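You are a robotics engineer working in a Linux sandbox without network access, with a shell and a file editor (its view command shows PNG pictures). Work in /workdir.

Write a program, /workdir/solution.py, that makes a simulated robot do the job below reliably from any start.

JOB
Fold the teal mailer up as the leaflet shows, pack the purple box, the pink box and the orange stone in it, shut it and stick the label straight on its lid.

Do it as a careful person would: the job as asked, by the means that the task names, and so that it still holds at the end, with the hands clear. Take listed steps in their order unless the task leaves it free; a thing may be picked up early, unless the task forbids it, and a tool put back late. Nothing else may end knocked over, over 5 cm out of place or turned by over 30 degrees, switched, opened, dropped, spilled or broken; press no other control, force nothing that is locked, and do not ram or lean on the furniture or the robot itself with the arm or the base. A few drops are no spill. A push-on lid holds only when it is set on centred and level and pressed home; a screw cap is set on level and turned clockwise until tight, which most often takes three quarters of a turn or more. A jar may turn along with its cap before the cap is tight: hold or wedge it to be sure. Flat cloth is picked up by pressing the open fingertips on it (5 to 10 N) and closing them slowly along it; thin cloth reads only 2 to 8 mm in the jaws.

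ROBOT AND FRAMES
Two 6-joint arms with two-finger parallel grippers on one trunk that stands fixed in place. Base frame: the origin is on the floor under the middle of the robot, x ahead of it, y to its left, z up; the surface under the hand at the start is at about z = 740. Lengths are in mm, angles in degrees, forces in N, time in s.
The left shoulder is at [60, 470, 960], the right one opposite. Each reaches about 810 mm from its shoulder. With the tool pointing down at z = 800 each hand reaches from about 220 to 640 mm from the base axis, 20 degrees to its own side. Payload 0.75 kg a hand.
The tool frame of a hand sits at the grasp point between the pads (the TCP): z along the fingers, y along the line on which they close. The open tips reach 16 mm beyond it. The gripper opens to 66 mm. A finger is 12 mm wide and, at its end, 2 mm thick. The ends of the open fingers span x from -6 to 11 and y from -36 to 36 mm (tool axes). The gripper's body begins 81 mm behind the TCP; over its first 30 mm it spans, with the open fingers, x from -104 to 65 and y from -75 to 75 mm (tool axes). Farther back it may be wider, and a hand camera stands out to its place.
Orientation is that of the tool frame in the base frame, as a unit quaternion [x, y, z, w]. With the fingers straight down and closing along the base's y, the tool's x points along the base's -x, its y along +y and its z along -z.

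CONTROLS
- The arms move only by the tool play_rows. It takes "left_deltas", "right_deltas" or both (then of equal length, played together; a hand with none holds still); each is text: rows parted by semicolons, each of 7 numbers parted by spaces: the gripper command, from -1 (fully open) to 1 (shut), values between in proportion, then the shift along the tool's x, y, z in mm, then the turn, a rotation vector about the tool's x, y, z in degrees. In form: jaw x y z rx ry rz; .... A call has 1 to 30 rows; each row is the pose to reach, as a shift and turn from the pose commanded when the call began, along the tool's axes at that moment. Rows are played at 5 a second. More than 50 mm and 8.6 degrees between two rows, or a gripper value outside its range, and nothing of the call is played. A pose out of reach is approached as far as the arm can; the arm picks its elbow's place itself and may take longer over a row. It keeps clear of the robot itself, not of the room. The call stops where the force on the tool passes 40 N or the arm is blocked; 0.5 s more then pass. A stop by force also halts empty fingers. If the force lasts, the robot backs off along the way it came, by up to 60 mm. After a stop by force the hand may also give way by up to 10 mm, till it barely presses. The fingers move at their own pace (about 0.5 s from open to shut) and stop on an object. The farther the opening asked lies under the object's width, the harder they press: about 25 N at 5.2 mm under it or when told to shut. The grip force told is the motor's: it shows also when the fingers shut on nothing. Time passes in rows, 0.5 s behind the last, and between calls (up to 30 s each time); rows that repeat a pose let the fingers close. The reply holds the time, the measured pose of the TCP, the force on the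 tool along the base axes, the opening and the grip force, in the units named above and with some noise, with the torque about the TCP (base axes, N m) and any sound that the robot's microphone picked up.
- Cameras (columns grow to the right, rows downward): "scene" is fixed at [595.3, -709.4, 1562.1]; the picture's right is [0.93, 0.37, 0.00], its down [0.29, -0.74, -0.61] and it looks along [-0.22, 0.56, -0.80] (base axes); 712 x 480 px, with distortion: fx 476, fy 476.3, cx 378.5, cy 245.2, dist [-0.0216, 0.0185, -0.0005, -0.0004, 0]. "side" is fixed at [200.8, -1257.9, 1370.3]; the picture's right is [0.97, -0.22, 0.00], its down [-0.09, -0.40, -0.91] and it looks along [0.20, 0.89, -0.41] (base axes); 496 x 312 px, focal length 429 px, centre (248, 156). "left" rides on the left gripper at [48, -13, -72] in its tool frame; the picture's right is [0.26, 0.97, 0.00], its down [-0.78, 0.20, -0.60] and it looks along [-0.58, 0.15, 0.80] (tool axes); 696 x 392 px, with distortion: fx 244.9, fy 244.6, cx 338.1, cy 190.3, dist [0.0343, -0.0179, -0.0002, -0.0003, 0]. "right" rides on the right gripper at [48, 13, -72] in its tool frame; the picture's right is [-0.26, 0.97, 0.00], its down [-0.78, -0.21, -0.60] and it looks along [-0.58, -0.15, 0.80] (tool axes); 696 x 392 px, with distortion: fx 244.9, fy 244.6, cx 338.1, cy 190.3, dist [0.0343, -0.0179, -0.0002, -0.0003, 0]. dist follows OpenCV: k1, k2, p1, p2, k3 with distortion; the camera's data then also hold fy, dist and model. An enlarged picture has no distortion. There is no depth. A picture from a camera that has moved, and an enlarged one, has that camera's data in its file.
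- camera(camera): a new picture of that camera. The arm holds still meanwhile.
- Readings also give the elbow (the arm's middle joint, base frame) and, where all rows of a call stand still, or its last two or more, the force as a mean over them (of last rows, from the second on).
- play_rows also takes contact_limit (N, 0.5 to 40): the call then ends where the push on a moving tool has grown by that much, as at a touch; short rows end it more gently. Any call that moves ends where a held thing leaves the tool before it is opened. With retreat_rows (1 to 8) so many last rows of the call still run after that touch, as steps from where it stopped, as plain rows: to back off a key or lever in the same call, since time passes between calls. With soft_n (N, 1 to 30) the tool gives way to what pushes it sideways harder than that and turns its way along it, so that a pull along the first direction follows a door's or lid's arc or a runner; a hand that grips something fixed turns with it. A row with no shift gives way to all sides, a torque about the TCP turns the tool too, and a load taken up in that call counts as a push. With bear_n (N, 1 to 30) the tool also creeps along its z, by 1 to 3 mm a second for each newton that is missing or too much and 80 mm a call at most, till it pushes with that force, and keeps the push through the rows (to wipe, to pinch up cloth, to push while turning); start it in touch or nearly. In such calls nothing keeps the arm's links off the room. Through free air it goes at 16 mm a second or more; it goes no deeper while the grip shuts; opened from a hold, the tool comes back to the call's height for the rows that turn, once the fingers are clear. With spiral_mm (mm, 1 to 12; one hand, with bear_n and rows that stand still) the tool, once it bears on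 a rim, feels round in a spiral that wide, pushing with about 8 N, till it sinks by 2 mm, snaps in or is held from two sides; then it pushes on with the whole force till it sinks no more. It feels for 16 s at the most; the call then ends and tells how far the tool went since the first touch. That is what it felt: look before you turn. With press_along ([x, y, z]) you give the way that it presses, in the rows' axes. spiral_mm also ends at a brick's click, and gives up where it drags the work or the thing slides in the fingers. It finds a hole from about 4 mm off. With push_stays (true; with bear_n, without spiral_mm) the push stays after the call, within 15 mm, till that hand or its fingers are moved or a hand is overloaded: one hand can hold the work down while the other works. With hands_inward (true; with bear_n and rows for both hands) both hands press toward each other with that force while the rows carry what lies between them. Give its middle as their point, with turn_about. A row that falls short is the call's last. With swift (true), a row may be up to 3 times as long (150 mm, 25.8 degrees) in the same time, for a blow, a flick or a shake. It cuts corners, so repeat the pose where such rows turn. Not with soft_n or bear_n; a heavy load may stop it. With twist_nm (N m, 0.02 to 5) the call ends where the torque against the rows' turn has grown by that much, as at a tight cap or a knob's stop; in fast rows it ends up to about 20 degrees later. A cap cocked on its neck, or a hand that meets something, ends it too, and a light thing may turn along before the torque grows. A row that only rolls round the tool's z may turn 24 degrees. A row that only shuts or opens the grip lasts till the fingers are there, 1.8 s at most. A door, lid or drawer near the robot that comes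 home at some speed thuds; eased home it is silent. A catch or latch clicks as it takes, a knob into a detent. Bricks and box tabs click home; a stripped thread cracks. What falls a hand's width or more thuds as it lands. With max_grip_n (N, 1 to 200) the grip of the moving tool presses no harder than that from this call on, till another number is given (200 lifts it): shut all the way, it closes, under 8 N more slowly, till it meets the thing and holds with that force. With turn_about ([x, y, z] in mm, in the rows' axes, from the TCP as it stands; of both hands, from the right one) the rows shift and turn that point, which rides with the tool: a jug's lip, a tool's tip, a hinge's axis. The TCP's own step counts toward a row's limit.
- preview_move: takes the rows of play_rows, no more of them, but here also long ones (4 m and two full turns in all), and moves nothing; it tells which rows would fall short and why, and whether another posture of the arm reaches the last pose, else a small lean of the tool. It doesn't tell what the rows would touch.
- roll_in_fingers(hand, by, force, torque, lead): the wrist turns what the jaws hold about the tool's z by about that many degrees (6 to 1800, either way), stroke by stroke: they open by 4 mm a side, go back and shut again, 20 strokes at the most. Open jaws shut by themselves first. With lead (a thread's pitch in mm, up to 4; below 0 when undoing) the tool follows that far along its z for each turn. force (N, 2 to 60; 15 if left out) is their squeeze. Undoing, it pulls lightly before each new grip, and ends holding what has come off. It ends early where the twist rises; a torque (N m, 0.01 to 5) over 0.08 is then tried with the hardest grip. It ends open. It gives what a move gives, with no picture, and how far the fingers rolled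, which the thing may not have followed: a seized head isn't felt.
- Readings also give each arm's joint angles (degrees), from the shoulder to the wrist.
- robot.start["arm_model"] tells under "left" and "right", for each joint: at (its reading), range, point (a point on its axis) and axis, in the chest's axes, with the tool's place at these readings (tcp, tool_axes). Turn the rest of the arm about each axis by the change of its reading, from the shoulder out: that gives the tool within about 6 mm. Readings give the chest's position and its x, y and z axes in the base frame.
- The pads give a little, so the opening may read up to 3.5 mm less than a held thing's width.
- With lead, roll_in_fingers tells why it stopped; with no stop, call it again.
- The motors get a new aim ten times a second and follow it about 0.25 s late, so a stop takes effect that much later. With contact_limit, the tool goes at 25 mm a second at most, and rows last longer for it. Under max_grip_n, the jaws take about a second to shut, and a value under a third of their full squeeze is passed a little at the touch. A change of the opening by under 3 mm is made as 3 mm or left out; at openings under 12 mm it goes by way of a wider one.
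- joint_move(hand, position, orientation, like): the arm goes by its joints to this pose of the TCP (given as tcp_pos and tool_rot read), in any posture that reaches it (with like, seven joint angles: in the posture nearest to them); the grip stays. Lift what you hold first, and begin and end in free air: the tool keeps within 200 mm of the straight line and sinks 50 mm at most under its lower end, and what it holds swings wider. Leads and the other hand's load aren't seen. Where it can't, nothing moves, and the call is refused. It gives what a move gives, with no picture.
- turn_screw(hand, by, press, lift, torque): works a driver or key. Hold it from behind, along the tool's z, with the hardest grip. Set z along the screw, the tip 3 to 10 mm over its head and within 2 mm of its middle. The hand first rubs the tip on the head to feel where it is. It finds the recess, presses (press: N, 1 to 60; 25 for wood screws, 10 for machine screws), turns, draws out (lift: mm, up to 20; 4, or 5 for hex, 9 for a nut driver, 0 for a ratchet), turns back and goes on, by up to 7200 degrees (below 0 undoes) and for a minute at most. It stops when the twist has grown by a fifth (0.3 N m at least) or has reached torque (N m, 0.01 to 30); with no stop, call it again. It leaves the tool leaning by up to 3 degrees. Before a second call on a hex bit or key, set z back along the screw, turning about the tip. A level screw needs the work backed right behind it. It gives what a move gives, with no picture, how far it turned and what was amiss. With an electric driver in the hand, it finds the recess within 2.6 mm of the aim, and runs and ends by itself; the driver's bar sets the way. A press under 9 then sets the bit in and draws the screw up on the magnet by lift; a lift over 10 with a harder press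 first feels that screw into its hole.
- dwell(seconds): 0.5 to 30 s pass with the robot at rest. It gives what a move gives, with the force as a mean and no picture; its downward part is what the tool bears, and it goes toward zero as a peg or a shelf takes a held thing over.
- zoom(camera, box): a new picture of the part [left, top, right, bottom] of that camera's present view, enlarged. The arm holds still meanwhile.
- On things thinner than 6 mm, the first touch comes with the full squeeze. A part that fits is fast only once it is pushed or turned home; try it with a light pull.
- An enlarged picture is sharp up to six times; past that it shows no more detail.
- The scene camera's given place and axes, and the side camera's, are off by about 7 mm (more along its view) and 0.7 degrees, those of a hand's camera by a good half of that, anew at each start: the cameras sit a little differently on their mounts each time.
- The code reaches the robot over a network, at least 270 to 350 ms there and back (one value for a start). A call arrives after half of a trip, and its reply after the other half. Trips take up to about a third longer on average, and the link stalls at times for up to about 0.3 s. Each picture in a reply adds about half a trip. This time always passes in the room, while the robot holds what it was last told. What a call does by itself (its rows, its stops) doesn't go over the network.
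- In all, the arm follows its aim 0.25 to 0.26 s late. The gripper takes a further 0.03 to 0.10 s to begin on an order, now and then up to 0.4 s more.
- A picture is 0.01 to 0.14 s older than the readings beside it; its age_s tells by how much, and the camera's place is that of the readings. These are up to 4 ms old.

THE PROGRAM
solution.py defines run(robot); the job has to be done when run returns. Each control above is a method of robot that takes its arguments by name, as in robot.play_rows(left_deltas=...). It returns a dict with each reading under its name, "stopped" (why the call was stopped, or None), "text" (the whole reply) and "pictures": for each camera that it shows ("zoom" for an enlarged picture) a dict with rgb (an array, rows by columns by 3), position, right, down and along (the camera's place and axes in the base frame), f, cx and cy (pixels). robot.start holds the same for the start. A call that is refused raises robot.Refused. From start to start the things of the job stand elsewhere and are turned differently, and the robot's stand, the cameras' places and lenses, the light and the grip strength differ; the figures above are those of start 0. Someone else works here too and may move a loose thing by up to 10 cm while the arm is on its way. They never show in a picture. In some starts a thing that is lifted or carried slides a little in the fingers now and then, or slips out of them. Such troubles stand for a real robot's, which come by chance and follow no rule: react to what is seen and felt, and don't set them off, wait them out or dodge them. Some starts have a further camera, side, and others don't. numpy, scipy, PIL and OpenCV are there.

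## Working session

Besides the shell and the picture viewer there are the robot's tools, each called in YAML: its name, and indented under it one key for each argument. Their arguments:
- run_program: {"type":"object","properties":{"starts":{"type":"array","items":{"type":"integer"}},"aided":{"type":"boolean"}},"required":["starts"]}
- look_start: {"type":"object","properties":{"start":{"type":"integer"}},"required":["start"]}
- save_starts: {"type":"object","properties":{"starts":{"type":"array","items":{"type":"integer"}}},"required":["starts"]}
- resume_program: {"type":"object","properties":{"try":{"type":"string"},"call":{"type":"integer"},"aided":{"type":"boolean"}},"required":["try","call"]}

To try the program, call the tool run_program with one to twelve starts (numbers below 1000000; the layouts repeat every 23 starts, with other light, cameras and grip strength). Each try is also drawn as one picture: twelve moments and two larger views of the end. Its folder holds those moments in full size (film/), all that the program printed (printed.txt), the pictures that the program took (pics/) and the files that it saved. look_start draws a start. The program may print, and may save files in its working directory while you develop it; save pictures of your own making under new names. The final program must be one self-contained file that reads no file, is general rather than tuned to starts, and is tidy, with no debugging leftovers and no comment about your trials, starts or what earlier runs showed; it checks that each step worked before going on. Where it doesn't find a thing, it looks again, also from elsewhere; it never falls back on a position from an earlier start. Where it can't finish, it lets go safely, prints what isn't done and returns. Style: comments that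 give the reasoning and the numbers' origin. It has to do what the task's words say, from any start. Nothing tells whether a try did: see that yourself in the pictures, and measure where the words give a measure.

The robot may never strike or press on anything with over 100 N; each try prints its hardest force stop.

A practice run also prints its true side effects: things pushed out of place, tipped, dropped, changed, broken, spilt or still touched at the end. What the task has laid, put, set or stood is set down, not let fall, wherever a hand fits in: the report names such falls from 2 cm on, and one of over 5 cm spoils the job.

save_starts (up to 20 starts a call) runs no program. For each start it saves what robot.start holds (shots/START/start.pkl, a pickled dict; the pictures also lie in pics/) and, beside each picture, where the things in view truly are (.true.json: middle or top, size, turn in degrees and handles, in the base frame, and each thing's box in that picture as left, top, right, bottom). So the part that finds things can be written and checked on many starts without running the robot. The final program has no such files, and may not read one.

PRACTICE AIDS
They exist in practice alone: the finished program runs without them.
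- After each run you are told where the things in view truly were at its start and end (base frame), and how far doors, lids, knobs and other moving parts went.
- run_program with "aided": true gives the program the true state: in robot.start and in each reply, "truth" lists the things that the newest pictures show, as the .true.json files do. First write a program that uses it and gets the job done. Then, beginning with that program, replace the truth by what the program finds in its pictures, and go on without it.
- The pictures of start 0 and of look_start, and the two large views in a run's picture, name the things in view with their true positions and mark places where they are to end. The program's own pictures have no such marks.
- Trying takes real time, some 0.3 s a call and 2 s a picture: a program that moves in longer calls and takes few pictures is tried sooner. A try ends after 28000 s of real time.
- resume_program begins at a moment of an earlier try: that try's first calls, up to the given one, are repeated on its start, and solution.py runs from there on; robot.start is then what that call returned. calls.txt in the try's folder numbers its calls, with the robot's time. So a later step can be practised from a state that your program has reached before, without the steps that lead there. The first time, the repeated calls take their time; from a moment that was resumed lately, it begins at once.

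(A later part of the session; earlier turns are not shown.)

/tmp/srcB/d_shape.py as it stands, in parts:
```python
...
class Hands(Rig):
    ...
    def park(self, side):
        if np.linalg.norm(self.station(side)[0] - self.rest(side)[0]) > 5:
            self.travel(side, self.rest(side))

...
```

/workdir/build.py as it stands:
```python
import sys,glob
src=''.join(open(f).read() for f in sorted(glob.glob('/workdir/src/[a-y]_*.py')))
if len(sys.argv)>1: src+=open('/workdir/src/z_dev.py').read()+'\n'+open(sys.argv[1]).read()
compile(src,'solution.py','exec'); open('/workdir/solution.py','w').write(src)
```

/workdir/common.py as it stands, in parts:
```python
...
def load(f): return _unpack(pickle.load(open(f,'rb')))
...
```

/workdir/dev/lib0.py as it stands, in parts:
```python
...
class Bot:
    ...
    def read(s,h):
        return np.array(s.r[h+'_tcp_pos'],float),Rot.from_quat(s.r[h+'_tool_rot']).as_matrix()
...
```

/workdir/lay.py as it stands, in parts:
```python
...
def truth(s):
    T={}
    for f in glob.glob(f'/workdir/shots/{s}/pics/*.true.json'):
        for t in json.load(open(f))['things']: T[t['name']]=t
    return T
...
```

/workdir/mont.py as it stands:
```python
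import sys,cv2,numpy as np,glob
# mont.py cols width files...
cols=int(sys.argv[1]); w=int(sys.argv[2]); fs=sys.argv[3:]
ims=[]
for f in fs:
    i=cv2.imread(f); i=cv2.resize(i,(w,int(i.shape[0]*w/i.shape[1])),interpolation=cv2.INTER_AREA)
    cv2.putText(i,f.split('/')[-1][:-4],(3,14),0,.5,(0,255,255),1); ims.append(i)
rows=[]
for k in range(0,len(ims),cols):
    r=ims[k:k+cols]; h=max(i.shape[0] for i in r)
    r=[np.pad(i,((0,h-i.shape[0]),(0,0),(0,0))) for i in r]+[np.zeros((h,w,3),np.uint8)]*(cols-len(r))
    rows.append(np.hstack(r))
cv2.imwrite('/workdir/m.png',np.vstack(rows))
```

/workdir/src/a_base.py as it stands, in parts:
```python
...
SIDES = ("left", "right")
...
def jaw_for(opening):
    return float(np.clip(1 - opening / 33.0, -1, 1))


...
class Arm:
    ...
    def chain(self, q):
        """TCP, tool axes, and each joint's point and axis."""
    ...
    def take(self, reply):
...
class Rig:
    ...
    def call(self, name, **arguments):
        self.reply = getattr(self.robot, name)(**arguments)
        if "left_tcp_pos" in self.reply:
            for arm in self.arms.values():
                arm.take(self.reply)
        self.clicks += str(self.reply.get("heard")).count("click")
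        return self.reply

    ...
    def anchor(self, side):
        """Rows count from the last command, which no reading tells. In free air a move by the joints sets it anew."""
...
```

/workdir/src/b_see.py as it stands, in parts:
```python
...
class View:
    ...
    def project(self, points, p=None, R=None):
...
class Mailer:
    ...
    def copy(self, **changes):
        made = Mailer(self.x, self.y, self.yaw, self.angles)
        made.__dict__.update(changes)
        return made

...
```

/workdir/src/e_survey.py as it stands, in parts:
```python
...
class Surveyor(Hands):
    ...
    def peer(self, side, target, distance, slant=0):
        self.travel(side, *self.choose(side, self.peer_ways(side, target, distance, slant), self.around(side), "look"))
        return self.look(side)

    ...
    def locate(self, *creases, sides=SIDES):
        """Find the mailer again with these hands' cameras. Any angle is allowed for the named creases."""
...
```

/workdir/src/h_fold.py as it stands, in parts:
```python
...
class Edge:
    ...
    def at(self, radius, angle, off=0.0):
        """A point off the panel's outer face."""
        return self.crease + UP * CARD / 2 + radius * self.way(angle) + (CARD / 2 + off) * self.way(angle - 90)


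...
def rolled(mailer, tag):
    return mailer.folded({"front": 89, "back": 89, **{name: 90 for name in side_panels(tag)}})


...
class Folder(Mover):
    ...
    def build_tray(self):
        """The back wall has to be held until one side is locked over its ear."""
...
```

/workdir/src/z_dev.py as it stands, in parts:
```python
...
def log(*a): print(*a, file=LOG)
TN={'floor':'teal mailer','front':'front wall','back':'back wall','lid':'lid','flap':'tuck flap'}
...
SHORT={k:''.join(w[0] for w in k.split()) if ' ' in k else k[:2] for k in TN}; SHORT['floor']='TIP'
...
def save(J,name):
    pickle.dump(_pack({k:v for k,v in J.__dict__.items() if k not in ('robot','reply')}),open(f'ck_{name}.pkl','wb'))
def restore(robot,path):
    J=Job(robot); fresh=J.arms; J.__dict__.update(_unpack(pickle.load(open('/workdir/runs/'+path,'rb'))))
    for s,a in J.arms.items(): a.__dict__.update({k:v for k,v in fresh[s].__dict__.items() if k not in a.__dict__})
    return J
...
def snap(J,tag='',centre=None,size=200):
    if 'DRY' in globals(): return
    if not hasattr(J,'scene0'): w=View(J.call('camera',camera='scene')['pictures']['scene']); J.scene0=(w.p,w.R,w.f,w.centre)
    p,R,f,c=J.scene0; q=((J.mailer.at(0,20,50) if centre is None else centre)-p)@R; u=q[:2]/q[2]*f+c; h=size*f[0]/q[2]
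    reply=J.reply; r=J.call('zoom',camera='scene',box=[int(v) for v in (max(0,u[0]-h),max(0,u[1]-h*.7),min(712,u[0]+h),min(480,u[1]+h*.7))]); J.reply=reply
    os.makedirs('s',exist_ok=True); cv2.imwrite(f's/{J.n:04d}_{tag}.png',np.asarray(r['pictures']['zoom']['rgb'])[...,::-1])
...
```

```bash
cd /workdir && cat src/g_carry.py; sed -n 1,130p src/b_see.py
```

```text
# ---------------------------------------------------------------- holding and moving the mailer

TAG_OF = {"left": "L", "right": "R"}
PIVOT = vec(0, 55, 0)        # the middle of the flat blank


def carried(station, name, before, after):
    """The station of a hand that holds this panel, once the mailer has moved or folded."""
    (R, t), (Q, u) = before.frames()[name], after.frames()[name]
    return u + Q @ R.T @ (station[0] - t), Q @ R.T @ station[1], SHUT


def pinch_ways(mailer, name):
    """Ways to take an upright panel from above, 18 mm under its top edge, with the pads in its plane."""
    Q = mailer.frames()[name][0]
    normal, down = Q[:, 2], -Q @ PANELS[name][2]
    spots = [(x, -92) for x in (-60, -28, 28, 60)] if name == "front" else [(TAGS[name[-1]] * 122, 80)]
    for spot, slant, roll in itertools.product(spots, (0, -15, 15, -30, 30), (0, 180)):
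        station = (mailer.on(name, *spot), turned(normal * slant) @ tool_axes(down, normal) @ about_z(roll), jaw_for(40))
        yield abs(slant) / 8, [backed(station, 55), station]


def wall_ways(mailer, tag):
    """Ways to take a finished side wall from above."""
    s = TAGS[tag]
    for along, slant, roll in itertools.product((-10, -25), (16, 8, 24), (0, 180)):
        station = (mailer.at(s * 90, along, 36), leaning(s * mailer.axes[:, 0], 0, s * slant, roll), jaw_for(40))
        yield abs(slant - 16) / 4 + abs(along) / 10, [backed(station, 55), station]


def handles(mailer):
    """What the mailer can be pulled along by: the panels that the hand touches there, and the ways to take hold."""
    if mailer.angles["lid"] > 45:
        return []
    walls = [(side_panels(tag), wall_ways(mailer, tag)) for tag in mailer.locked()]
    return walls or [([name], pinch_ways(mailer, name)) for name in ("front", "back ear L", "back ear R") if mailer.angles[name] > 55]


def routes(start, goal):
    """Ways to slide the mailer, shortest first: straight, or by way of a spot where it turns. Yields the mailer at every 15 mm."""
    first, last, turn = start.at(*PIVOT)[:2], goal.at(*PIVOT)[:2], wrap(goal.yaw - start.yaw)
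    found = []
    for swing in (turn, turn - 360 * np.sign(turn)):
        found.append([(*first, 0), (*last, swing)])
        for x, y, early, late in itertools.product(range(380, 540, 30), range(-120, 300, 30), (0, 0.3), (1, 0.7)):
            found.append([(*first, 0), (x, y, early * swing), (x, y, late * swing), (*last, swing)])

    def lengths(corners):
        return np.linalg.norm(np.diff(corners, axis=0) * (1, 1, 3), axis=1)      # a degree moves the blank's rim by some 3 mm

    for corners in sorted(found, key=lambda corners: lengths(corners).sum()):
        marks = np.r_[0, np.cumsum(lengths(corners) + 1e-6)]
        places = np.column_stack([np.interp(np.linspace(0, marks[-1], int(marks[-1] / 15) + 2), marks, c) for c in np.transpose(corners)])
        yield [start.copy(x=x - dx, y=y - dy, yaw=start.yaw + swing) for x, y, swing in places for dx, dy, _ in [about_z(start.yaw + swing) @ PIVOT]]


class Mover(Porter):
    def take_hold(self, side, above, station, thickest=6):
        """Pinch card. One layer reads about 2 mm in the jaws, a finished side wall 9."""
        self.travel(side, above)
        self.go(side, [station], step=15, settle=True)
        self.go(side, [station[:2] + (SHUT,)] * 4, max_grip_n=200)
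        if not 1.0 < self.arms[side].opening < thickest:
            raise Trouble(f"the {side} hand has not got hold of the card")

    def bear_down(self, side, force):
        """The arms give 4 mm for each newton sideways, so a hand holds the mailer by pressing it on the table."""
        arm = self.arms[side]
        self.go(side, [arm.pushing(arm.tip() + (arm.jaw,), -force * UP)], step=5, free=False)

    def let_go(self, side, distance=55, opening=40):
        station = self.arms[side].tip() + (SHUT,)
        self.go(side, [station] + [backed(station, 0, jaw_for(opening))] * 2 + [backed(station, distance, jaw_for(opening))], step=20)

    def press(self, side, stations, force=-15 * UP):
        above, station = stations
        self.travel(side, above)
        self.go(side, [raised(station, 8)])
        self.go(side, [station, self.arms[side].pushing(station, force)], step=4, free=False)

    def lift_off(self, side):
        tip, R = self.arms[side].tip()
        self.go(side, [(tip, R), (tip + UP * 80, R)], free=False)

    def leeway(self, mailer):
        """How far the mailer stays from what must not be moved, and from tipping off the table."""
        points = card_points(mailer)
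        fixed = [thing.solid.distance(points).min() for name, thing in self.things.items() if name not in GOODS]
        return min(plate_distance(points), self.on_table(mailer.at(0, 30, 0)) - 50, *fixed)

    def free_routes(self, goal):
        ends = min(self.leeway(self.mailer), self.leeway(goal)) - 3
        for wanted in (min(25, ends), min(10, ends)):
            for route in routes(self.mailer, goal):
                if all(self.leeway(mailer) > wanted for mailer in some(route, 7) + route):
                    yield route

    def plan_leg(self, side, route):
        """The hold with which this hand gets the mailer farthest along the route."""
        start, ways = route[0], []
        for touched, holds in handles(start):
            for cost, (above, grip) in self.rank(side, holds, self.around(side, [*touched, *GOODS], others=[]), 20):
                path = [(mailer.at(*start.local(grip[0])), about_z(mailer.yaw - start.yaw) @ grip[1], SHUT) for mailer in route[1:]]
                ways += [(cost + 8 * (len(path) - end) + 30 * (end < len(path)), [above, grip] + path[:end]) for end in range(1, len(path) + 1)]
        cost, stations = self.best(side, ways, self.around(side, [*PANELS, *GOODS], others=[]))
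        return cost, side, stations

    def plan_carry(self, goal):
        """A route that the hands can cover between them, with a step to spare at each change, and its first leg."""
        for route in itertools.islice(self.free_routes(goal), 0, 200, 7):       # neighbours in that order are much alike
            legs, rest = [], route
            while len(legs) < 4:
                legs.append(cheapest(self.plan_leg(side, rest) for side in SIDES)[1:])
                steps = len(legs[-1][1] or ()) - 2
                if steps == len(rest) - 1:
                    return route, *legs[0]
                if steps < 3:
                    break
                rest = rest[steps - 1:]
        raise Trouble("the hands find no way to move the mailer")

    def carry(self, goal):
        """Slide the mailer to the goal, changing hands as often as the wrists need."""
        for _ in range(6):
            route, side, stations = self.plan_carry(goal)
            self.clear(np.vstack([card_points(mailer) for mailer in route]))
            above, grip, *path = stations
            self.approach(side, stations)
            self.take_hold(side, above, grip, 12)
            self.go(side, [raised(station[:2], 6) for station in [grip] + path] + path[-1:], step=15, turn=5, free=False)
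            self.mailer = route[len(path)]
            self.let_go(side)
            self.locate()
            if np.hypot(goal.x - self.mailer.x, goal.y - self.mailer.y) + 3 * abs(wrap(goal.yaw - self.mailer.yaw)) < 20:
                return
        raise Trouble("the mailer does not get to where it is wanted")

    def better_place(self, plan, cost):
        """A place where the plan costs so much less than here that the move is worth it, or None."""
        places = []
        for x, y, yaw in itertools.product((355, 380, 405, 430, 455), range(-90, 240, 30), (-78, -90, -102)):
            place = self.mailer.copy(x=x, y=y, yaw=yaw)
            leeway = self.leeway(place)
            if leeway > 10 and self.on_table(card_points(place, ["floor"])) > 5:
                # Off the middle, the farther arm reaches best when the lid is turned a little its way.
                places.append((abs(x - WORKPLACE.x) / 5 + abs(y - WORKPLACE.y) / 12 + abs(yaw + 90 + y / 15) / 1.2 + max(0, 60 - leeway) / 3, place))
        found = []
        for prior, place in sorted(places, key=lambda p: p[0]):
            total = prior + plan(place)[0]
            if np.isfinite(total):
                found.append((total, place))
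            if len(found) >= 8:
                break
        total, place = cheapest(found)[:2]
        return place if total + 15 < cost else None

    def staged(self, plan, purpose, easy=1000):
        """A plan's outcome, less its cost. Unless it is easy where the mailer lies, the mailer is first slid to a better place."""
        found = plan(self.mailer)
        for _ in range(2):       # it may arrive so far off that the plan is still poor
            goal = self.better_place(plan, found[0]) if found[0] > easy and handles(self.mailer) else None
            if not goal:
                break
            self.carry(goal)
            found = plan(self.mailer)
        if np.isinf(found[0]):
            raise Trouble(f"the hands have no room to {purpose}")
        return found[1:]


# ---------------------------------------------------------------- pictures

class View:
    """A picture with its camera. p and R (right, down, along) are the best known true pose."""

    def __init__(self, picture, white=1.0):
        self.readings = None     # of a hand camera: the side, its joint angles and the way they last moved
        self.fingers = False     # and where its own fingers may show
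        self.rgb = np.asarray(picture["rgb"])[..., :3]
        self.p = np.array(picture["position"], float)
        self.R = nearest_rotation(np.column_stack([picture["right"], picture["down"], picture["along"]]).astype(float))
        self.f = vec(picture["f"], picture.get("fy", picture["f"]))
        self.centre = vec(picture["cx"], picture["cy"]) - 0.5
        self.dist = np.array(picture.get("dist", np.zeros(5)), float)
        self.balance(white)

    def balance(self, white):
        """Work out the colours, given how grey looks to this camera."""
        smooth = cv2.GaussianBlur((self.rgb / white).astype(np.float32), (0, 0), 0.6)
        red, green, blue = smooth[..., 0], smooth[..., 1], smooth[..., 2]
        # The card has half as much red as green and blue, under any of the lights; greys give 0.
        self.teal = (0.7 * green + 0.3 * blue - red) / (green + red + 30)
        self.hue = np.log((smooth[..., ::2] + 5) / (smooth[..., 1:2] + 5))
        self.bright = smooth.max(2)
        self.red = red
        # The robot and the feeder are black or dark grey, and tell nothing about what is behind them.
        self.blind = (self.bright < 60) | ((self.bright < 125) & (np.abs(self.hue).max(2) < 0.18))
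        self.card = np.where(self.teal > 0.12, 1.0, -1.0 * ~self.blind).astype(np.float32)

    def seen(self, image, points):
        """An image's values at these points of the room; NaN where they are out of view."""
        ahead = (points - self.p) @ self.R[:, 2] > 0.45 * np.linalg.norm(points - self.p, axis=-1)
        return sample(image, np.where(ahead[..., None], self.project(points), -99))

    def project(self, points, p=None, R=None):
        local = (points - (self.p if p is None else p)) @ (self.R if R is None else R)
        depth = np.maximum(local[..., 2], 1e-3)
        x, y = local[..., 0] / depth, local[..., 1] / depth
        k1, k2, p1, p2, k3 = self.dist
        r = np.minimum(x * x + y * y, 3.2)       # beyond the picture's corners the polynomial folds back
        gain = 1 + r * (k1 + r * (k2 + r * k3))
        return np.stack([x * gain + 2 * p1 * x * y + p2 * (r + 2 * x * x),
                         y * gain + p1 * (r + 2 * y * y) + 2 * p2 * x * y], -1) * self.f + self.centre

    def rays(self, pixels):
        K = np.array([[self.f[0], 0, self.centre[0]], [0, self.f[1], self.centre[1]], [0, 0, 1]])
        flat = cv2.undistortPoints(np.asarray(pixels, float).reshape(-1, 1, 2), K, self.dist)[:, 0]
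        return np.c_[flat, np.ones(len(flat))] @ self.R.T

    def on_plane(self, pixels, z):
        rays = self.rays(pixels)
        return self.p + rays * ((z - self.p[2]) / np.minimum(rays[:, 2:], -1e-3))


def sample(image, pixels):
    """Bilinear lookup; NaN outside the picture."""
    pixels = np.clip(pixels, -1e4, 1e4).astype(np.float32)
    shape = pixels.shape[:-1]
    if pixels.size == 0:
        return np.zeros(shape + image.shape[2:], np.float32)
    grid = pixels if pixels.ndim == 3 else pixels.reshape(-1, 1, 2)
    found = cv2.remap(image.astype(np.float32, copy=False), grid, None, cv2.INTER_LINEAR, borderValue=(np.nan,) * 4)
    return found.reshape(shape + image.shape[2:])


# ---------------------------------------------------------------- the mailer

# The blank in its own frame: origin in the middle of the floor panel, X to the right along the
# box, Y towards the lid. Measured on rectified pictures of the flat card, which is 3 mm thick.
CARD = 3.0
HALF_X, HALF_Y, WALL = 93.3, 52.6, 58.0
TAGS = {"L": -1, "R": 1}


def mirrored(half):
    return half + [(-x, y) for x, y in half[::-1] if x]


def panels():
    """name: (parent, a point on its crease, the way from the crease into the panel, outline)."""
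    made = {
        "floor": (None, (0, 0), (0, 1), mirrored([(HALF_X, -HALF_Y), (HALF_X, HALF_Y)])),
        "front": ("floor", (0, -HALF_Y), (0, -1), mirrored([(0, -100), (7, -103), (10, -110), (91, -110), (91, -HALF_Y)])),
        "back": ("floor", (0, HALF_Y), (0, 1), mirrored([(91, HALF_Y), (91, 111.5)])),
        "lid": ("back", (0, 110.7), (0, 1), mirrored([(83, 111.5), (83, 213)])),
        "flap": ("lid", (0, 211.7), (0, 1), mirrored([(78, 213), (78, 240), (76, 250), (71, 257.5), (63, 262.5), (54, 264)])),
    }
    ear = [(91, 55), (135, 55), (139.5, 59), (139.5, 93), (114, 108), (91, 108.5)]
    for tag, s in TAGS.items():
        for name, parent, crease, outline in (
                ("front ear", "front", 90.0, [(x, -y) for x, y in ear]),
                ("back ear", "back", 90.0, ear),
                ("wing", "lid", 82.0, [(83, 113), (100, 118.5), (110, 126.5), (120, 139), (132, 157), (132, 189), (83, 205)]),
                ("outer", "floor", HALF_X, [(HALF_X, -54), (152.5, -54), (152.5, 54), (HALF_X, 54)]),
                ("top", "outer " + tag, 151.3, [(152.5, -50), (158.2, -49.7), (158.2, 49.7), (152.5, 50)]),
                ("inner", "top " + tag, 158.2, [(158.2, -49.7), (215.2, -46.7), (215.2, 46.7), (158.2, 49.7)])):
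            made[f"{name} {tag}"] = (parent, (s * crease, 0), (s, 0), [(s * x, y) for x, y in outline])
    return {name: (parent, vec(*at, 0), vec(*way, 0), np.array(outline, float))
            for name, (parent, at, way, outline) in made.items()}


PANELS = panels()


def rim_samples():
    """For each panel, points every 4 mm round it, their outward normals, and whether the edge is cut there or creased."""
    found = {}
    for name, (_, _, _, outline) in PANELS.items():
        turn = np.sign(cv2.contourArea(outline.astype(np.float32), True))
        points, normals = [], []
        for a, b in zip(outline, np.roll(outline, -1, 0)):
            length = np.linalg.norm(b - a)
            if length >= 7:
                along = (b - a) / length
                for t in np.linspace(2.5, length - 2.5, max(1, int(length / 4))):
                    points.append(np.r_[a + along * t, 0])
                    normals.append(vec(along[1], -along[0], 0) * turn)
        creases = [(at, way) for other, (parent, at, way, _) in PANELS.items() if parent and name in (parent, other)]
        found[name] = np.array(points), np.array(normals), np.all([np.abs((points - at) @ way) > 2 for at, way in creases], axis=0)
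    return found


RIMS = rim_samples()


def branch(name):
    """A panel with all that hang on it."""
    return [name] + [n for child, (parent, *_) in PANELS.items() if parent == name for n in branch(child)]
```

```bash
cd /workdir && sed -n 130,215p src/b_see.py; ls runs/131_start63 runs/132_start63 runs/127_start63; grep -n "click" runs/127_start6[0-2]/log.txt | head -20
```

```text
    return [name] + [n for child, (parent, *_) in PANELS.items() if parent == name for n in branch(child)]


def side_panels(tag):
    """All that makes up a finished side wall."""
    return branch("outer " + tag) + ["front ear " + tag, "back ear " + tag]


class Mailer:
    """Where the mailer lies and how far each crease is folded. The floor's angle is that by which it has rocked back."""

    def __init__(self, x, y, yaw, angles=None):
        self.x, self.y, self.yaw = x, y, yaw
        self.angles = dict(angles or dict.fromkeys(PANELS, 0.0))

    def copy(self, **changes):
        made = Mailer(self.x, self.y, self.yaw, self.angles)
        made.__dict__.update(changes)
        return made

    def folded(self, angles):
        return Mailer(self.x, self.y, self.yaw, {**self.angles, **angles})

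    @property
    def axes(self):
        return about_z(self.yaw)

    def locked(self):
        """The tags of the sides that are rolled and locked."""
        return [tag for tag in TAGS if min(self.angles["outer " + tag], self.angles["inner " + tag]) > 75]

    def at(self, x, y, z):
        """A point of the box's frame (z above the table) in the robot's frame."""
        return self.axes @ vec(x, y, z) + vec(self.x, self.y, TABLE)

    def local(self, point):
        return (np.asarray(point, float) - vec(self.x, self.y, TABLE)) @ self.axes

    def frames(self):
        """For each panel the rotation and shift that take the flat blank's mid-plane to its place."""
        rocked = self.axes @ turned(vec(-self.angles["floor"], 0, 0))
        frames = {"floor": (rocked, self.at(0, HALF_Y, 0) - rocked @ vec(0, HALF_Y, -CARD / 2))}
        for name, (parent, crease, way, _) in PANELS.items():
            if parent:
                R, t = frames[parent]
                fold = turned(cross(way, UP) * self.angles[name])
                frames[name] = (R @ fold, t + R @ (crease - fold @ crease))
        return frames

    def on(self, name, x, y, z=0.0):
        """Where the blank's point (x, y) on this panel is, z off its mid-plane towards the inner face."""
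        R, t = self.frames()[name]
        return R @ vec(x, y, z) + t


def inside(outline, points):
    """Which of the 2D points lie in the polygon."""
    a, b = outline, np.roll(outline, -1, 0)
    x, y = points[:, :1], points[:, 1:2]
    straddles = (a[:, 1] > y) != (b[:, 1] > y)
    with np.errstate(divide="ignore", invalid="ignore"):
        beyond = x < a[:, 0] + (y - a[:, 1]) * (b[:, 0] - a[:, 0]) / (b[:, 1] - a[:, 1])
    return (straddles & beyond).sum(1) % 2 == 1


def surface_samples(name):
    outline = PANELS[name][3]
    grid = np.stack(np.meshgrid(*[np.arange(a + 8, b, 18) for a, b in zip(outline.min(0), outline.max(0))]), -1).reshape(-1, 2)
    grid = grid[inside(outline, grid)]
    return np.vstack([RIMS[name][0][::2], np.c_[grid, np.zeros(len(grid))]])


SURFACES = {name: surface_samples(name) for name in PANELS}


def card_points(mailer, names=PANELS):
    frames = mailer.frames()
    return np.vstack([SURFACES[name] @ frames[name][0].T + frames[name][1] for name in names])


def card_along(frames, eye, points):
    """How far along the ray from the eye through each point (1 = the point) the first panel lies."""
    first = np.full(len(points), np.inf)
    for name, (R, t) in frames.items():
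        origin, rays = (eye - t) @ R, (points - eye) @ R
        outline = PANELS[name][3]
runs/127_start63:
calls.txt
ck_0.pkl
ck_1.pkl
ck_10.pkl
ck_2.pkl
ck_3.pkl
ck_4.pkl
ck_5.pkl
ck_6.pkl
ck_7.pkl
ck_8.pkl
ck_9.pkl
ck_b.pkl
ck_r.pkl
film
film.png
log.txt
pics
plays.pkl
printed.txt
s
solution.py
v

runs/131_start63:
calls.txt
film
film.png
log.txt
pics
plays.pkl
printed.txt
s
solution.py
v

runs/132_start63:
calls.txt
film
film.png
log.txt
pics
printed.txt
solution.py
runs/127_start60/log.txt:57:  ! 354 None click, click 
runs/127_start60/log.txt:59:  ! 375 None click, click 
runs/127_start61/log.txt:50:  ! 308 None click, click 
runs/127_start61/log.txt:52:  ! 328 None click, click 
runs/127_start62/log.txt:64:  ! 359 None click, click 
runs/127_start62/log.txt:66:  ! 380 None click, click 
```

```bash
cd /workdir && cat src/d_shape.py | sed -n 95,249p
```

```text
        card = np.unique(np.vstack([card_points(m, [name for name in PANELS if name not in touched or name == "floor"]) for m in mailers]).round(1), axis=0)
        self.points = np.vstack([card[card[:, 2] > TABLE + 8]] + [thing.points for thing in things])

    def clearance(self, station):
        palm, fingers = hand_points(station)
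        hand = np.vstack([palm, fingers])
        gaps = [palm[:, 2].min() - TABLE - CARD, plate_distance(hand), plate_room(*station[:2]), hand_distance(station, self.points)]
        gaps += [thing.distance(hand).min() for thing in self.things]
        gaps += [hands_apart(station, other) for other in self.others]
        if self.load:
            tip, R = station[:2]
            gaps += [self.load.distance((self.points - tip) @ R).min(), plate_distance(self.load.points @ R.T + tip)]
            gaps += [thing.distance(self.load.points @ R.T + tip).min() for thing in self.things]
        return min(gaps)


def some(stations, count=5):
    """The station of approach, and a few of the rest from the first to the last."""
    return stations[:1] + [stations[k] for k in np.unique(np.linspace(1, len(stations) - 1, count).round().astype(int)) if len(stations) > 1]


def cheapest(plans):
    """Of plans that begin with their cost."""
    return min(plans, key=lambda plan: plan[0], default=(np.inf, None, None, None))


def leaning(out, lean, slant=0.0, roll=0.0):
    """Tool axes: the fingers down and closing along out, the wrist leaning towards out, then slanted round it."""
    return turned(out * slant) @ tool_axes(-UP * cosd(lean) - out * sind(lean), out) @ about_z(roll)


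def low_corner(R, width=2.2):
    """How far a fingertip's lowest corner lies under its middle."""
    return 5 * abs(R[2, 0]) + width * abs(R[2, 1])


def backed(station, distance, jaw=None):
    """The station drawn back along the fingers."""
    return station[0] - distance * station[1][:, 2], station[1], station[2] if jaw is None else jaw


def raised(station, height):
    return (station[0] + UP * height,) + tuple(station[1:])


class Hands(Rig):
    """The robot, choosing among ways to hold its hands and finding paths between them.

    A station is the place of the fingertips, the tool's axes and the jaw. A way is a cost and a list of stations."""

    def __init__(self, robot):
        super().__init__(robot)
        self.mailer = None
        self.things = {}         # what else stands on the table, by name

    def station(self, side):
        return self.arms[side].aim() + (self.arms[side].jaw,)

    def around(self, side, touched=(), mailers=None, others=None):
        others = [self.station(other_side(side))] if others is None else others
        things = [thing.solid for name, thing in self.things.items() if name not in touched]
        return Surroundings(things, mailers or [self.mailer or Mailer(400, 0, -90)], touched, others, self.load)

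    def rank(self, side, ways, around, count=1, wanted=20):
        """The cheapest ways, once tight reach and a clearance of less than wanted (mm) are charged for."""
        arm, reached, found = self.arms[side], [], []
        for cost, stations in ways:
            q, room = arm.postures(stations)
            # Between stations that are near each other the hand goes straight, so no joint may swing round.
            near = np.linalg.norm(np.diff([s[0] for s in stations], axis=0), axis=1) < 90
            if room.min() > 0 and np.abs(np.diff(q, axis=0))[near].max(initial=0) < 100:
                cost += 50 * sum(np.abs(q - stop).max(1).min() < 8 for stop in arm.stops)
                reached.append((cost + max(0, 30 - room.min()) ** 2 / 30 + np.abs(q[:, 5]).max() / 60, len(reached), stations, q))
        for cost, _, stations, q in sorted(reached):
            if len(found) >= count and cost >= found[count - 1][0]:
                break
            gap = wanted
            for station, angles in zip(some(stations), some(list(q))):
                if gap > 3:
                    # The robot shuns its plate by its own readings, which are a little off.
                    tcp, R = arm.chain(angles)[:2]
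                    gap = min(gap, around.clearance(station), plate_room(tcp + R @ TIP, R) - 3)
            if gap > 3:
                found = sorted(found + [(cost + (wanted - gap) ** 2 / 6, stations)], key=lambda f: f[0])
        return found[:count]

    def best(self, side, ways, around, wanted=20):
        return (self.rank(side, ways, around, 1, wanted) or [(np.inf, None)])[0]

    def choose(self, side, ways, around, purpose):
        stations = self.best(side, ways, around)[1]
        if stations is None:
            raise Trouble(f"the {side} hand has no room to {purpose}")
        return stations

    def either(self, ways, touched, mailer=None, wanted=20):
        """The cost, the hand and the stations of the cheapest way that either hand has alone."""
        ways = list(ways)
        plans = {side: self.best(side, ways, self.around(side, touched, [mailer or self.mailer], []), wanted) for side in SIDES}
        return cheapest((cost, side, stations) for side, (cost, stations) in plans.items())

    def pair(self, side, ways, touched, helps, held, mailers):
        """The cost, the hand and its stations, and the other hand's, which stays at the end of its way to help.

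        Loose goods are left out of account, as they can be put aside."""
        works = self.rank(side, ways, self.around(side, [*touched, *GOODS], mailers[:1], []), 20)
        holds = self.rank(other_side(side), helps, self.around(other_side(side), [*held, *GOODS], mailers, []), 300) if works else []
        found = (np.inf, side, None, None)
        for (cost, work), (more, hold) in itertools.product(works, holds):
            gap = 20
            for a, b in itertools.product(some(work)[::-1], hold[::-1]) if cost + more < found[0] else ():
                gap = min(gap, hands_apart(a, b))
                if gap <= 3:
                    break
            else:
                found = cheapest([found, (cost + more + (20 - gap) ** 2 / 6, side, work, hold)])
        return found

    def travel(self, side, goal, settle=False):
        """Go from one free place to another by the joints, over whatever stands between."""
        arm, around, start = self.arms[side], self.around(side), self.station(side)
        enough = min(25, around.clearance(start) - 2, around.clearance(goal) - 2)
        paths = []
        for height in (0, 40, 80, 130, 190, 250):
            ends = []
            for tip, R, jaw in (start, goal):
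                above = [(tip + UP * height + unit((arm.points[1] - tip) * (1, 1, 0)) * back, R, jaw) for back in range(0, height + 1, 20)]
                ends.append(above[np.argmax(np.minimum(arm.postures(above)[1], 3))])
            q = arm.postures([start] + ends + [goal])[0]
            rows = []
            for a, b, jaw in zip(q, q[1:], (start[2], goal[2], goal[2])):
                count = int(np.ceil(np.abs((b - a) / (3, 3, 4, 7, 6, 7)).max() + 1e-6))
                rows += [(a + (b - a) * f, jaw) for f in np.arange(1, count + 1) / count]
            poses = [arm.true_pose(q, way=np.zeros(6)) + (jaw,) for q, jaw in rows[::2]]
            paths.append((min(around.clearance((tcp + R @ TIP, R, jaw)) for tcp, R, jaw in poses), rows))
            if paths[-1][0] >= enough:
                break
        rows = max(paths, key=lambda path: path[0])[1]
        rows[-1] = (arm.posture(*goal[:2], rows[-1][0])[0], goal[2])
        self.play(side, rows, settle)

    def rest(self, side):
        """The hand's station beside the work, high and out of the way."""
        return vec(300, 400 * self.arms[side].sign, 1000), tool_axes(-UP, vec(0, 1, 0)), OPEN

    def park(self, side):
        if np.linalg.norm(self.station(side)[0] - self.rest(side)[0]) > 5:
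            self.travel(side, self.rest(side))

    def approach(self, side, stations):
        """Bring a hand to the first of its stations, after sending the other aside if that one is near any."""
        other = self.station(other_side(side))
        if min(np.linalg.norm(other[0] - s[0]) for s in stations) < 330:
            self.park(other_side(side))
        self.travel(side, stations[0])
```

```bash
cd /workdir && cat > x.py <<'EOF'
def run(robot):
    global JOB
    J=JOB=self=restore(robot,'127_start63/ck_r.pkl'); J.n=405
    for s,a in J.arms.items():
        a.take(robot.start); a.q_aim=a.q.copy(); a.q_command=a.q.copy(); a.command=a.chain(a.q)[:2]; a.jaw=jaw_for(a.opening)
    J.mailer=rolled(J.mailer.copy(x=404,y=141,yaw=-72),'R')
    for s in SIDES: J.anchor(s)
    def show(tag):
        T=J.truth
        log(tag,*[f"{SHORT[k]}{T[v].get('now',0):.1f}" for k,v in TN.items() if v in T and T[v]['n']>=J.n-4])
    J.park('left'); J.locate(); show('a')
    log(J.truth['right inner wall'],J.truth['back wall'],J.truth['teal mailer'])
    J.park('right')
    v=J.peer('left',J.mailer.at(85,0,3),230,45)
    u=v.project(J.mailer.at(85,0,20)[None])[0]
    r=J.call('zoom',camera='left',box=[int(x) for x in (max(0,u[0]-90),max(0,u[1]-55),u[0]+90,u[1]+55)])
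    os.makedirs('s',exist_ok=True); cv2.imwrite('s/a.png',np.asarray(r['pictures']['zoom']['rgb'])[...,::-1])
    show('b'); snap(J,'b',size=130); save(J,'x'); log('END @',J.n)
EOF
python3 build.py x.py
```

```text
(no output)
```

resume_program:
  try: "132_start63"
  call: 405
  aided: true

```text
start 63: the program ran to its end; ended at 1125 s after 12 calls; force stops 0; side effects: none; picture: runs/134_start63/film.png
truly, at the start (base frame, mm): teal mailer middle [343.0, 92.0, 741.0], turned -68.0 degrees; purple box middle [541.0, 377.0, 748.0], turned -80.0 degrees; teal mailer inside top [347.0, 94.0, 743.0], turned -68.0 degrees; pink box middle [330.0, -287.0, 748.0], turned 38.0 degrees; orange stone middle [330.0, -158.0, 749.0], turned 5.0 degrees; label middle [493.0, -103.0, 815.0], turned -88.0 degrees; teal mailer right front ear middle [313.0, -43.0, 741.0], turned to -0.0 degrees (shut 90.0, open 0.0); teal mailer right inner wall middle [415.0, -80.0, 741.0], turned to 0.0 degrees (shut 90.0, open 0.0); teal mailer right wall top middle [403.0, -51.0, 741.0], turned to 0.0 degrees (shut 90.0, open 0.0); teal mailer right outer wall middle [390.0, -21.0, 741.0], turned to -0.0 degrees (shut 90.0, open 0.0); teal mailer left outer wall middle [297.0, 205.0, 741.0], turned to -0.0 degrees (shut 90.0, open 0.0); teal mailer front wall middle [268.0, 61.0, 741.0], turned to -0.0 degrees (shut 90.0, open 0.0); teal mailer back wall middle [419.0, 123.0, 741.0], turned to -0.0 degrees (shut 90.0, open 0.0); label feeder middle [530.0, -102.0, 777.0], turned -88.0 degrees; teal mailer left front ear middle [226.0, 166.0, 741.0], turned to -0.0 degrees (shut 90.0, open 0.0); teal mailer left back ear middle [374.0, 227.0, 741.0], turned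 to 0.0 degrees (shut 90.0, open 0.0)
truly, at the end (base frame, mm): teal mailer middle [408.0, 145.0, 741.0], turned -71.0 degrees; purple box middle [613.0, 410.0, 748.0], turned -90.0 degrees; teal mailer inside top [412.0, 146.0, 743.0], turned -71.0 degrees; pink box middle [330.0, -287.0, 748.0], turned 38.0 degrees; orange stone middle [466.0, -311.0, 749.0], turned -90.0 degrees; label middle [493.0, -103.0, 815.0], turned -88.0 degrees; teal mailer right wall top middle [438.0, 59.0, 799.0], turned to 92.0 degrees (shut 90.0, open 0.0); teal mailer lid middle [462.0, 163.0, 850.0], turned to 0.0 degrees (shut 90.0, open 0.0); teal mailer front wall middle [357.0, 127.0, 770.0], turned to 87.3 degrees (shut 90.0, open 0.0); teal mailer right front ear middle [408.0, 49.0, 770.0], turned to 89.4 degrees (shut 90.0, open 0.0); teal mailer tuck flap middle [465.0, 164.0, 927.0], turned to 0.1 degrees (shut 90.0, open 0.0); teal mailer right inner wall middle [436.0, 63.0, 771.0], turned to 87.3 degrees (shut 90.0, open 0.0); teal mailer right lid wing middle [495.0, 66.0, 851.0], turned to 0.5 degrees (shut 90.0, open 0.0); teal mailer right outer wall middle [439.0, 56.0, 771.0], turned to 89.5 degrees (shut 90.0, open 0.0); teal mailer back wall middle [459.0, 162.0, 771.0], turned to 87.6 degrees (shut 90.0, open 0.0); teal mailer left front ear middle [350.0, 220.0, 770.0], turned to 88.9 degrees (shut 90.0, open 0.0)
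truly, parts that move: teal mailer right front ear turns from 90 (shut) to 0 (open) degrees: -0 at the start, -0 to 89.4 on the way, 89.4 at the end; teal mailer right inner wall turns from 90 (shut) to 0 (open) degrees: 0 at the start, 0 to 87.3 on the way, 87.3 at the end; teal mailer right wall top turns from 90 (shut) to 0 (open) degrees: 0 at the start, 0 to 92 on the way, 92 at the end; teal mailer right outer wall turns from 90 (shut) to 0 (open) degrees: -0 at the start, -0 to 89.5 on the way, 89.5 at the end; teal mailer left outer wall turns from 90 (shut) to 0 (open) degrees: -0 at the start, -0 to 29.9 on the way, 29.9 at the end; teal mailer front wall turns from 90 (shut) to 0 (open) degrees: -0 at the start, -0 to 87.3 on the way, 87.3 at the end; teal mailer back wall turns from 90 (shut) to 0 (open) degrees: -0 at the start, -0 to 87.6 on the way, 87.6 at the end; teal mailer left front ear turns from 90 (shut) to 0 (open) degrees: -0 at the start, -0 to 88.9 on the way, 88.9 at the end
```

```bash
cd /workdir && cut -c1-700 runs/134_start63/log.txt; python3 mont.py 2 700 runs/134_start63/s/*.png
```

```text
    412 loc (402,143,-71) d3 e(-6.1,-2.2,-0.2) 578:0.70 fr89/87 feL87/89 beL81/89 beR90/89 oR90/90 tR90/92 iR90/87
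a TIP0.0 fr87.3 ba87.6 li0.0 fl0.1 feL88.9 beL88.6 tL1.0 iL1.1 wL1.2 feR89.4 beR89.4 oR89.5 tR92.0 iR87.3 wR0.5
{'name': 'teal mailer right inner wall', 'centre': [436.0, 63.0, 771.0], 'handles': [[436.0, 63.0, 750.0]], 'moves': 'turns', 'axis': [-0.95, -0.32, 0.0], 'pivot': [436.0, 62.0, 799.0], 'now': 87.3, 'shut_open': [90.0, 0.0], 'n': 412} {'name': 'teal mailer back wall', 'centre': [459.0, 162.0, 771.0], 'moves': 'turns', 'axis': [0.32, -0.95, 0.0], 'pivot': [458.0, 162.0, 741.0], 'now': 87.6, 'shut_open': [90.0, 0.0], 'n': 410} {'name': 'teal mailer', 'centre': [408.0, 145.0, 741.0], 'size': [186.0, 105.0, 3.0], 'yaw': -71.0, 'tilt': 0, 'foot_top_z': [740.0, 743.0], 'n': 412}
b TIP0.0 fr87.3 ba87.6 li0.0 fl0.1 feL88.9 beL82.2 oL29.9 tL1.0 iL1.1 wL1.2 feR89.4 oR89.5 tR92.0 iR87.3 wR0.5
END @ 417
```

View /workdir/m.png

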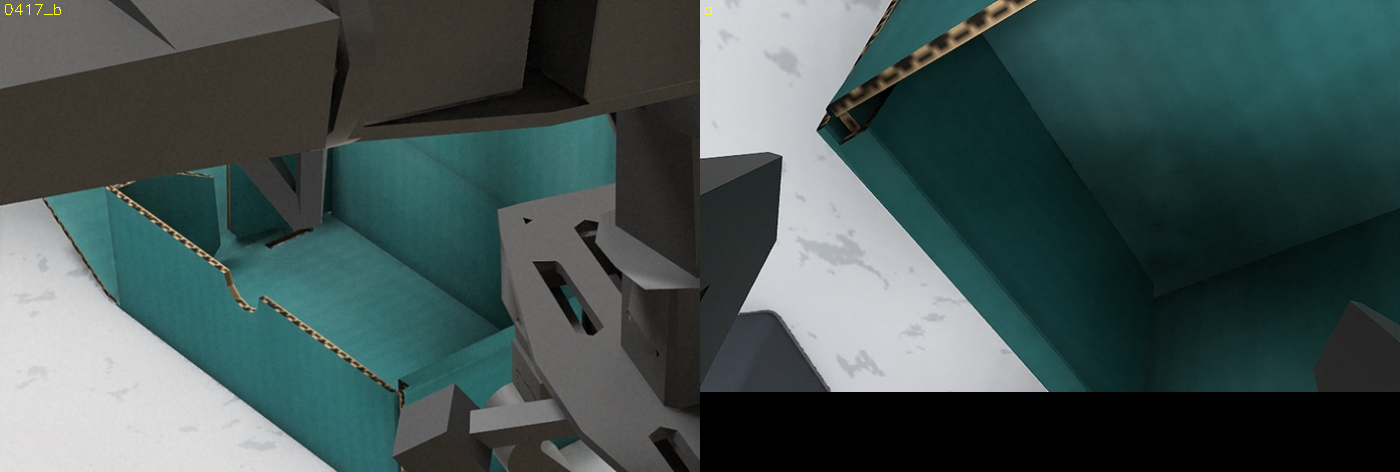

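```bash
cd /workdir && cat > /tmp/q.py <<'EOF'
import pickle,glob,re,sys
for d in sorted(glob.glob('runs/127_*'))+sorted(glob.glob('runs/124_*'))[:8]:
    L=open(d+'/log.txt').read()
    cl=[int(x) for x in re.findall(r'! (\d+) \S+ .*click, click',L)][:2]
    if len(cl)<2: continue
    out=[]
    for f in sorted(glob.glob(d+'/v/*_loc.pkl')):
        n=int(f.split('/')[-1][:4])
        if cl[0]<n<cl[1]+14:
            T=pickle.load(open(f,'rb'))['truth']
            out.append(f'{n}: '+' '.join(f"{k[0]}{k.split()[1][0]}{T[k]['now']}" for k in ('front wall','back wall','left inner wall','right inner wall','left wall top','right wall top') if k in T and T[k]['n']>=n-4))
    print(d[5:],cl,' | '.join(out))
EOF
python3 /tmp/q.py
```

```text
127_start59 [346, 369] 361: fw88.6 bw86.2 ri91.0 lw1.0 rw89.5 | 381: fw89.3 bw89.3 li90.4 ri90.4 lw88.9 rw88.9
127_start60 [354, 375] 368: fw88.6 bw87.4 ri90.0 lw1.0 rw90.5 | 386: fw89.2 bw89.2 li94.7 ri89.7 lw84.6 rw89.6
127_start61 [308, 328] 321: fw87.7 bw87.3 ri86.1 lw1.0 rw94.3 | 340: fw89.3 bw89.3 li89.6 ri85.8 lw89.7 rw93.5
127_start62 [359, 380] 373: fw87.7 bw88.0 ri91.8 lw1.2 rw88.7
127_start64 [284, 305] 298: fw87.7 bw87.9 li90.2 lw90.3 rw0.9 | 318: fw89.3 bw89.3 li89.5 ri89.9 lw89.8 rw89.3
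127_start65 [273, 293] 286: fw87.7 bw87.8 ri91.1 lw1.0 rw89.4 | 305: fw89.3 bw89.2 li89.5 ri90.8 lw89.8 rw88.5
127_start66 [351, 372] 365: fw87.6 bw87.8 ri89.7 lw1.1 rw90.8
124_start47 [375, 396] 389: fw87.6 bw87.5 ri91.6 lw1.1 rw88.9 | 408: fw89.3 bw89.3 li92.0 ri91.1 lw87.3 rw88.2
124_start48 [368, 389] 382: fw87.6 bw86.6 ri89.9 lw1.1 rw90.5 | 402: fw89.3 bw89.3 li90.0 ri89.7 lw89.2 rw89.6
124_start52 [413, 437] 425: fw87.6 bw88.3 ri90.3 lw1.3 rw90.2 | 447: fw89.3 bw89.3 li90.5 ri90.0 lw88.8 rw89.3
124_start55 [442, 462] 455: fw87.7 bw87.8 ri90.8 lw1.1 rw89.7 | 474: fw89.2 bw89.2 li89.6 ri90.5 lw89.7 rw88.8
```

```bash
cd /workdir && head -40 runs/131_start63/log.txt | cut -c1-170; grep -h -B1 -A3 "STEP 10" runs/127_start63/log.txt | cut -c1-200; grep -n -i "click\|heard" runs/127_start63/log.txt runs/12[89]_start63/log.txt runs/13*_start63/log.txt | cut -c1-160
```

```text
    356 loc (405,141,-71) d18 e(-4.5,-3.4,-1.5) 263:0.72 fr89/87 ba89/88 beL87/82 oL27/30 beR90 oR90 tR90 iR90
False
    358 loc (405,141,-71) d1 e(-5.3,-4.4,-1.4) 268:0.69 beL87/82 oL26/30
    360 press3 r A [ 89.1 -19.3  68.6] B [ 89.1 -19.3  68.6] lag [ 1.6  0.8 -1.4] F [-1.  2.  1.] o 0.0 0.1
         tray[-3.  6.  2.]1.4 feL89 beL82 oL30 feR89 beR89 oR90 tR81 iR98
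    362 press4 r A [ 88.6 -21.1  61. ] B [ 88.6 -21.1  61. ] lag [-5.5 18.8 39.5] F [-3.  5. 26.] o 0.0 0.0
         tray[-3.  6.  2.]1.4 feL89 beL82 oL30 feR89 beR89 oR90 tR91 iR89
    364 roll14 r A [ 87.4 -20.2  99.9] B [ 87.4 -20.2  99.9] lag [-0.1 -0.2 -2.1] F [-1.  1. -3.] o 0.0 0.0
         tray[-3.  6.  1.]1.4 feL89 beL82 oL30 feR89 tR90 iR89
    367 loc (405,142,-72) d1 e(-4.6,-3.5,-1.5) 263:0.67 beL87/82 oL25/30
    369 press3 r A [ 88.8 -20.7  69.1] B [ 88.8 -20.7  69.1] lag [ 1.3 -0.7 -0.9] F [-0.  1.  2.] o 0.0 0.0
         tray[-2.  5.  1.]1.5 feL89 beL82 oL30 feR89 beR89 oR90 tR90 iR89
    371 press4 r A [ 88.  -20.5  61. ] B [ 88.  -20.5  61. ] lag [-6.  19.3 39.6] F [-4.  6. 25.] o 0.0 0.1
         tray[-2.  5.  2.]1.5 feL89 beL82 oL30 feR89 beR89 oR90 tR92 iR89
    373 roll14 r A [ 88.6 -20.6 100.6] B [ 88.6 -20.6 100.6] lag [ 1.1 -0.6 -1.4] F [-2.  2. -2.] o 0.0 0.1
         tray[-2.  5.  1.]0.5 feL89 beL82 oL30 feR89 tR92 iR88
    376 loc (405,141,-72) d1 e(-4.2,-3.7,-0.7) 269:0.64 beL87/82 oL24/30
    378 press3 r A [ 88.3 -19.7  70.2] B [ 88.3 -19.7  70.2] lag [0.8 0.3 0.2] F [ 1. -1.  1.] o 0.0 0.0
         tray[-2.  5.  1.]0.7 feL89 beL82 oL30 feR89 beR89 oR90 tR92 iR88
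    380 press4 r A [ 87.6 -20.4  60.8] B [ 87.6 -20.4  60.8] lag [-6.5 19.5 39.3] F [-4.  6. 25.] o 0.0 0.1
         tray[-2.  5.  2.]0.7 feL89 beL82 oL30 feR89 beR89 oR90 tR92 iR88
    382 roll14 r A [ 87.6 -20.  101. ] B [ 87.6 -20.  101. ] lag [ 0.1 -0.  -0.9] F [-1.  1. -3.] o 0.0 0.0
         tray[-2.  5.  2.]0.7 feL89 beL82 oL30 feR89 tR92 iR88
    385 loc (405,142,-72) d0 e(-4.2,-3.5,-0.7) 268:0.69 beL87/82 oL24/30
    387 press3 r A [ 87.  -19.7  69.7] B [ 87.  -19.7  69.7] lag [-0.5  0.4 -0.3] F [-0.  0.  2.] o 0.0 0.1
         tray[-2.  5.  1.]0.7 feL89 beL82 oL30 feR89 beR89 oR90 tR92 iR88
    389 press4 r A [ 86.8 -20.5  61. ] B [ 86.8 -20.5  61. ] lag [-7.3 19.4 39.6] F [ 3. -0. 22.] o 0.0 0.0
         tray[-2.  5.  2.]0.7 feL89 beL82 oL30 feR89 beR89 oR90 tR92 iR88
    391 roll14 r A [ 87.5 -20.1 100.8] B [ 87.5 -20.1 100.8] lag [ 0.  -0.1 -1.2] F [-1.  2. -4.] o 0.0 0.0
         tray[-1.  5.  2.]0.7 feL89 beL82 oL30 feR89 tR92 iR88
    394 loc (404,141,-72) d1 e(-5.1,-3.7,-1.0) 264:0.68 beL87/82 oL24/30
    396 press3 r A [ 87.2 -21.4  70.8] B [ 87.2 -21.4  70.8] lag [-0.3 -1.4  0.8] F [-1.  1.  1.] o 0.0 22.7
         tray[-2.  6.  1.]1.0 feL89 beL82 oL30 feR89 beR89 oR90 tR92 iR88
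    398 press4 r A [ 86.6 -21.2  61.2] B [ 86.6 -21.2  61.2] lag [-7.6 18.6 39.6] F [ 1.  2. 25.] o 0.0 22.3
         tray[-2.  6.  2.]1.0 feL89 beL82 oL30 feR89 beR89 oR90 tR92 iR88
    400 roll14 r A [ 87.9 -20.8 100.8] B [ 87.9 -20.8 100.8] lag [ 0.4 -0.8 -1.2] F [-1.  2. -3.] o 0.0 22.3
         tray[-2.  5.  2.]1.0 feL89 beL82 oL30 feR89 tR92 iR87
TROUBLE the tabs of the right side have not clicked home
STEP 9 @290 fetching the goods t=0 cpu=79
STEP 10 @290 raising the walls and rolling the sides t=0 cpu=80
    290 plan bend the back wall 40l
    310 loc (417,151,-98) d4 e(-5.4,-1.3,-0.0) 562:0.85 ba38/37 oL31/30
BENT @310
runs/128_start63/log.txt:46:  ! 373 None click, click 
runs/128_start63/log.txt:95:  ! 435 None click, click 
runs/131_start63/log.txt:38:TROUBLE the tabs of the right side have not clicked home
```

```bash
cd /workdir && cat > x.py <<'EOF'
def run(robot):
    global JOB
    J=JOB=self=restore(robot,'134_start63/ck_x.pkl')
    for s,a in J.arms.items(): a.take(robot.start)
    J.park('left')
    J.build_tray()
    T=J.truth
    log(*[f"{SHORT[k]}{T[v].get('now',0):.1f}" for k,v in TN.items() if v in T and T[v]['n']>=J.n-4])
EOF
python3 build.py x.py
```

```text
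(no output)
```

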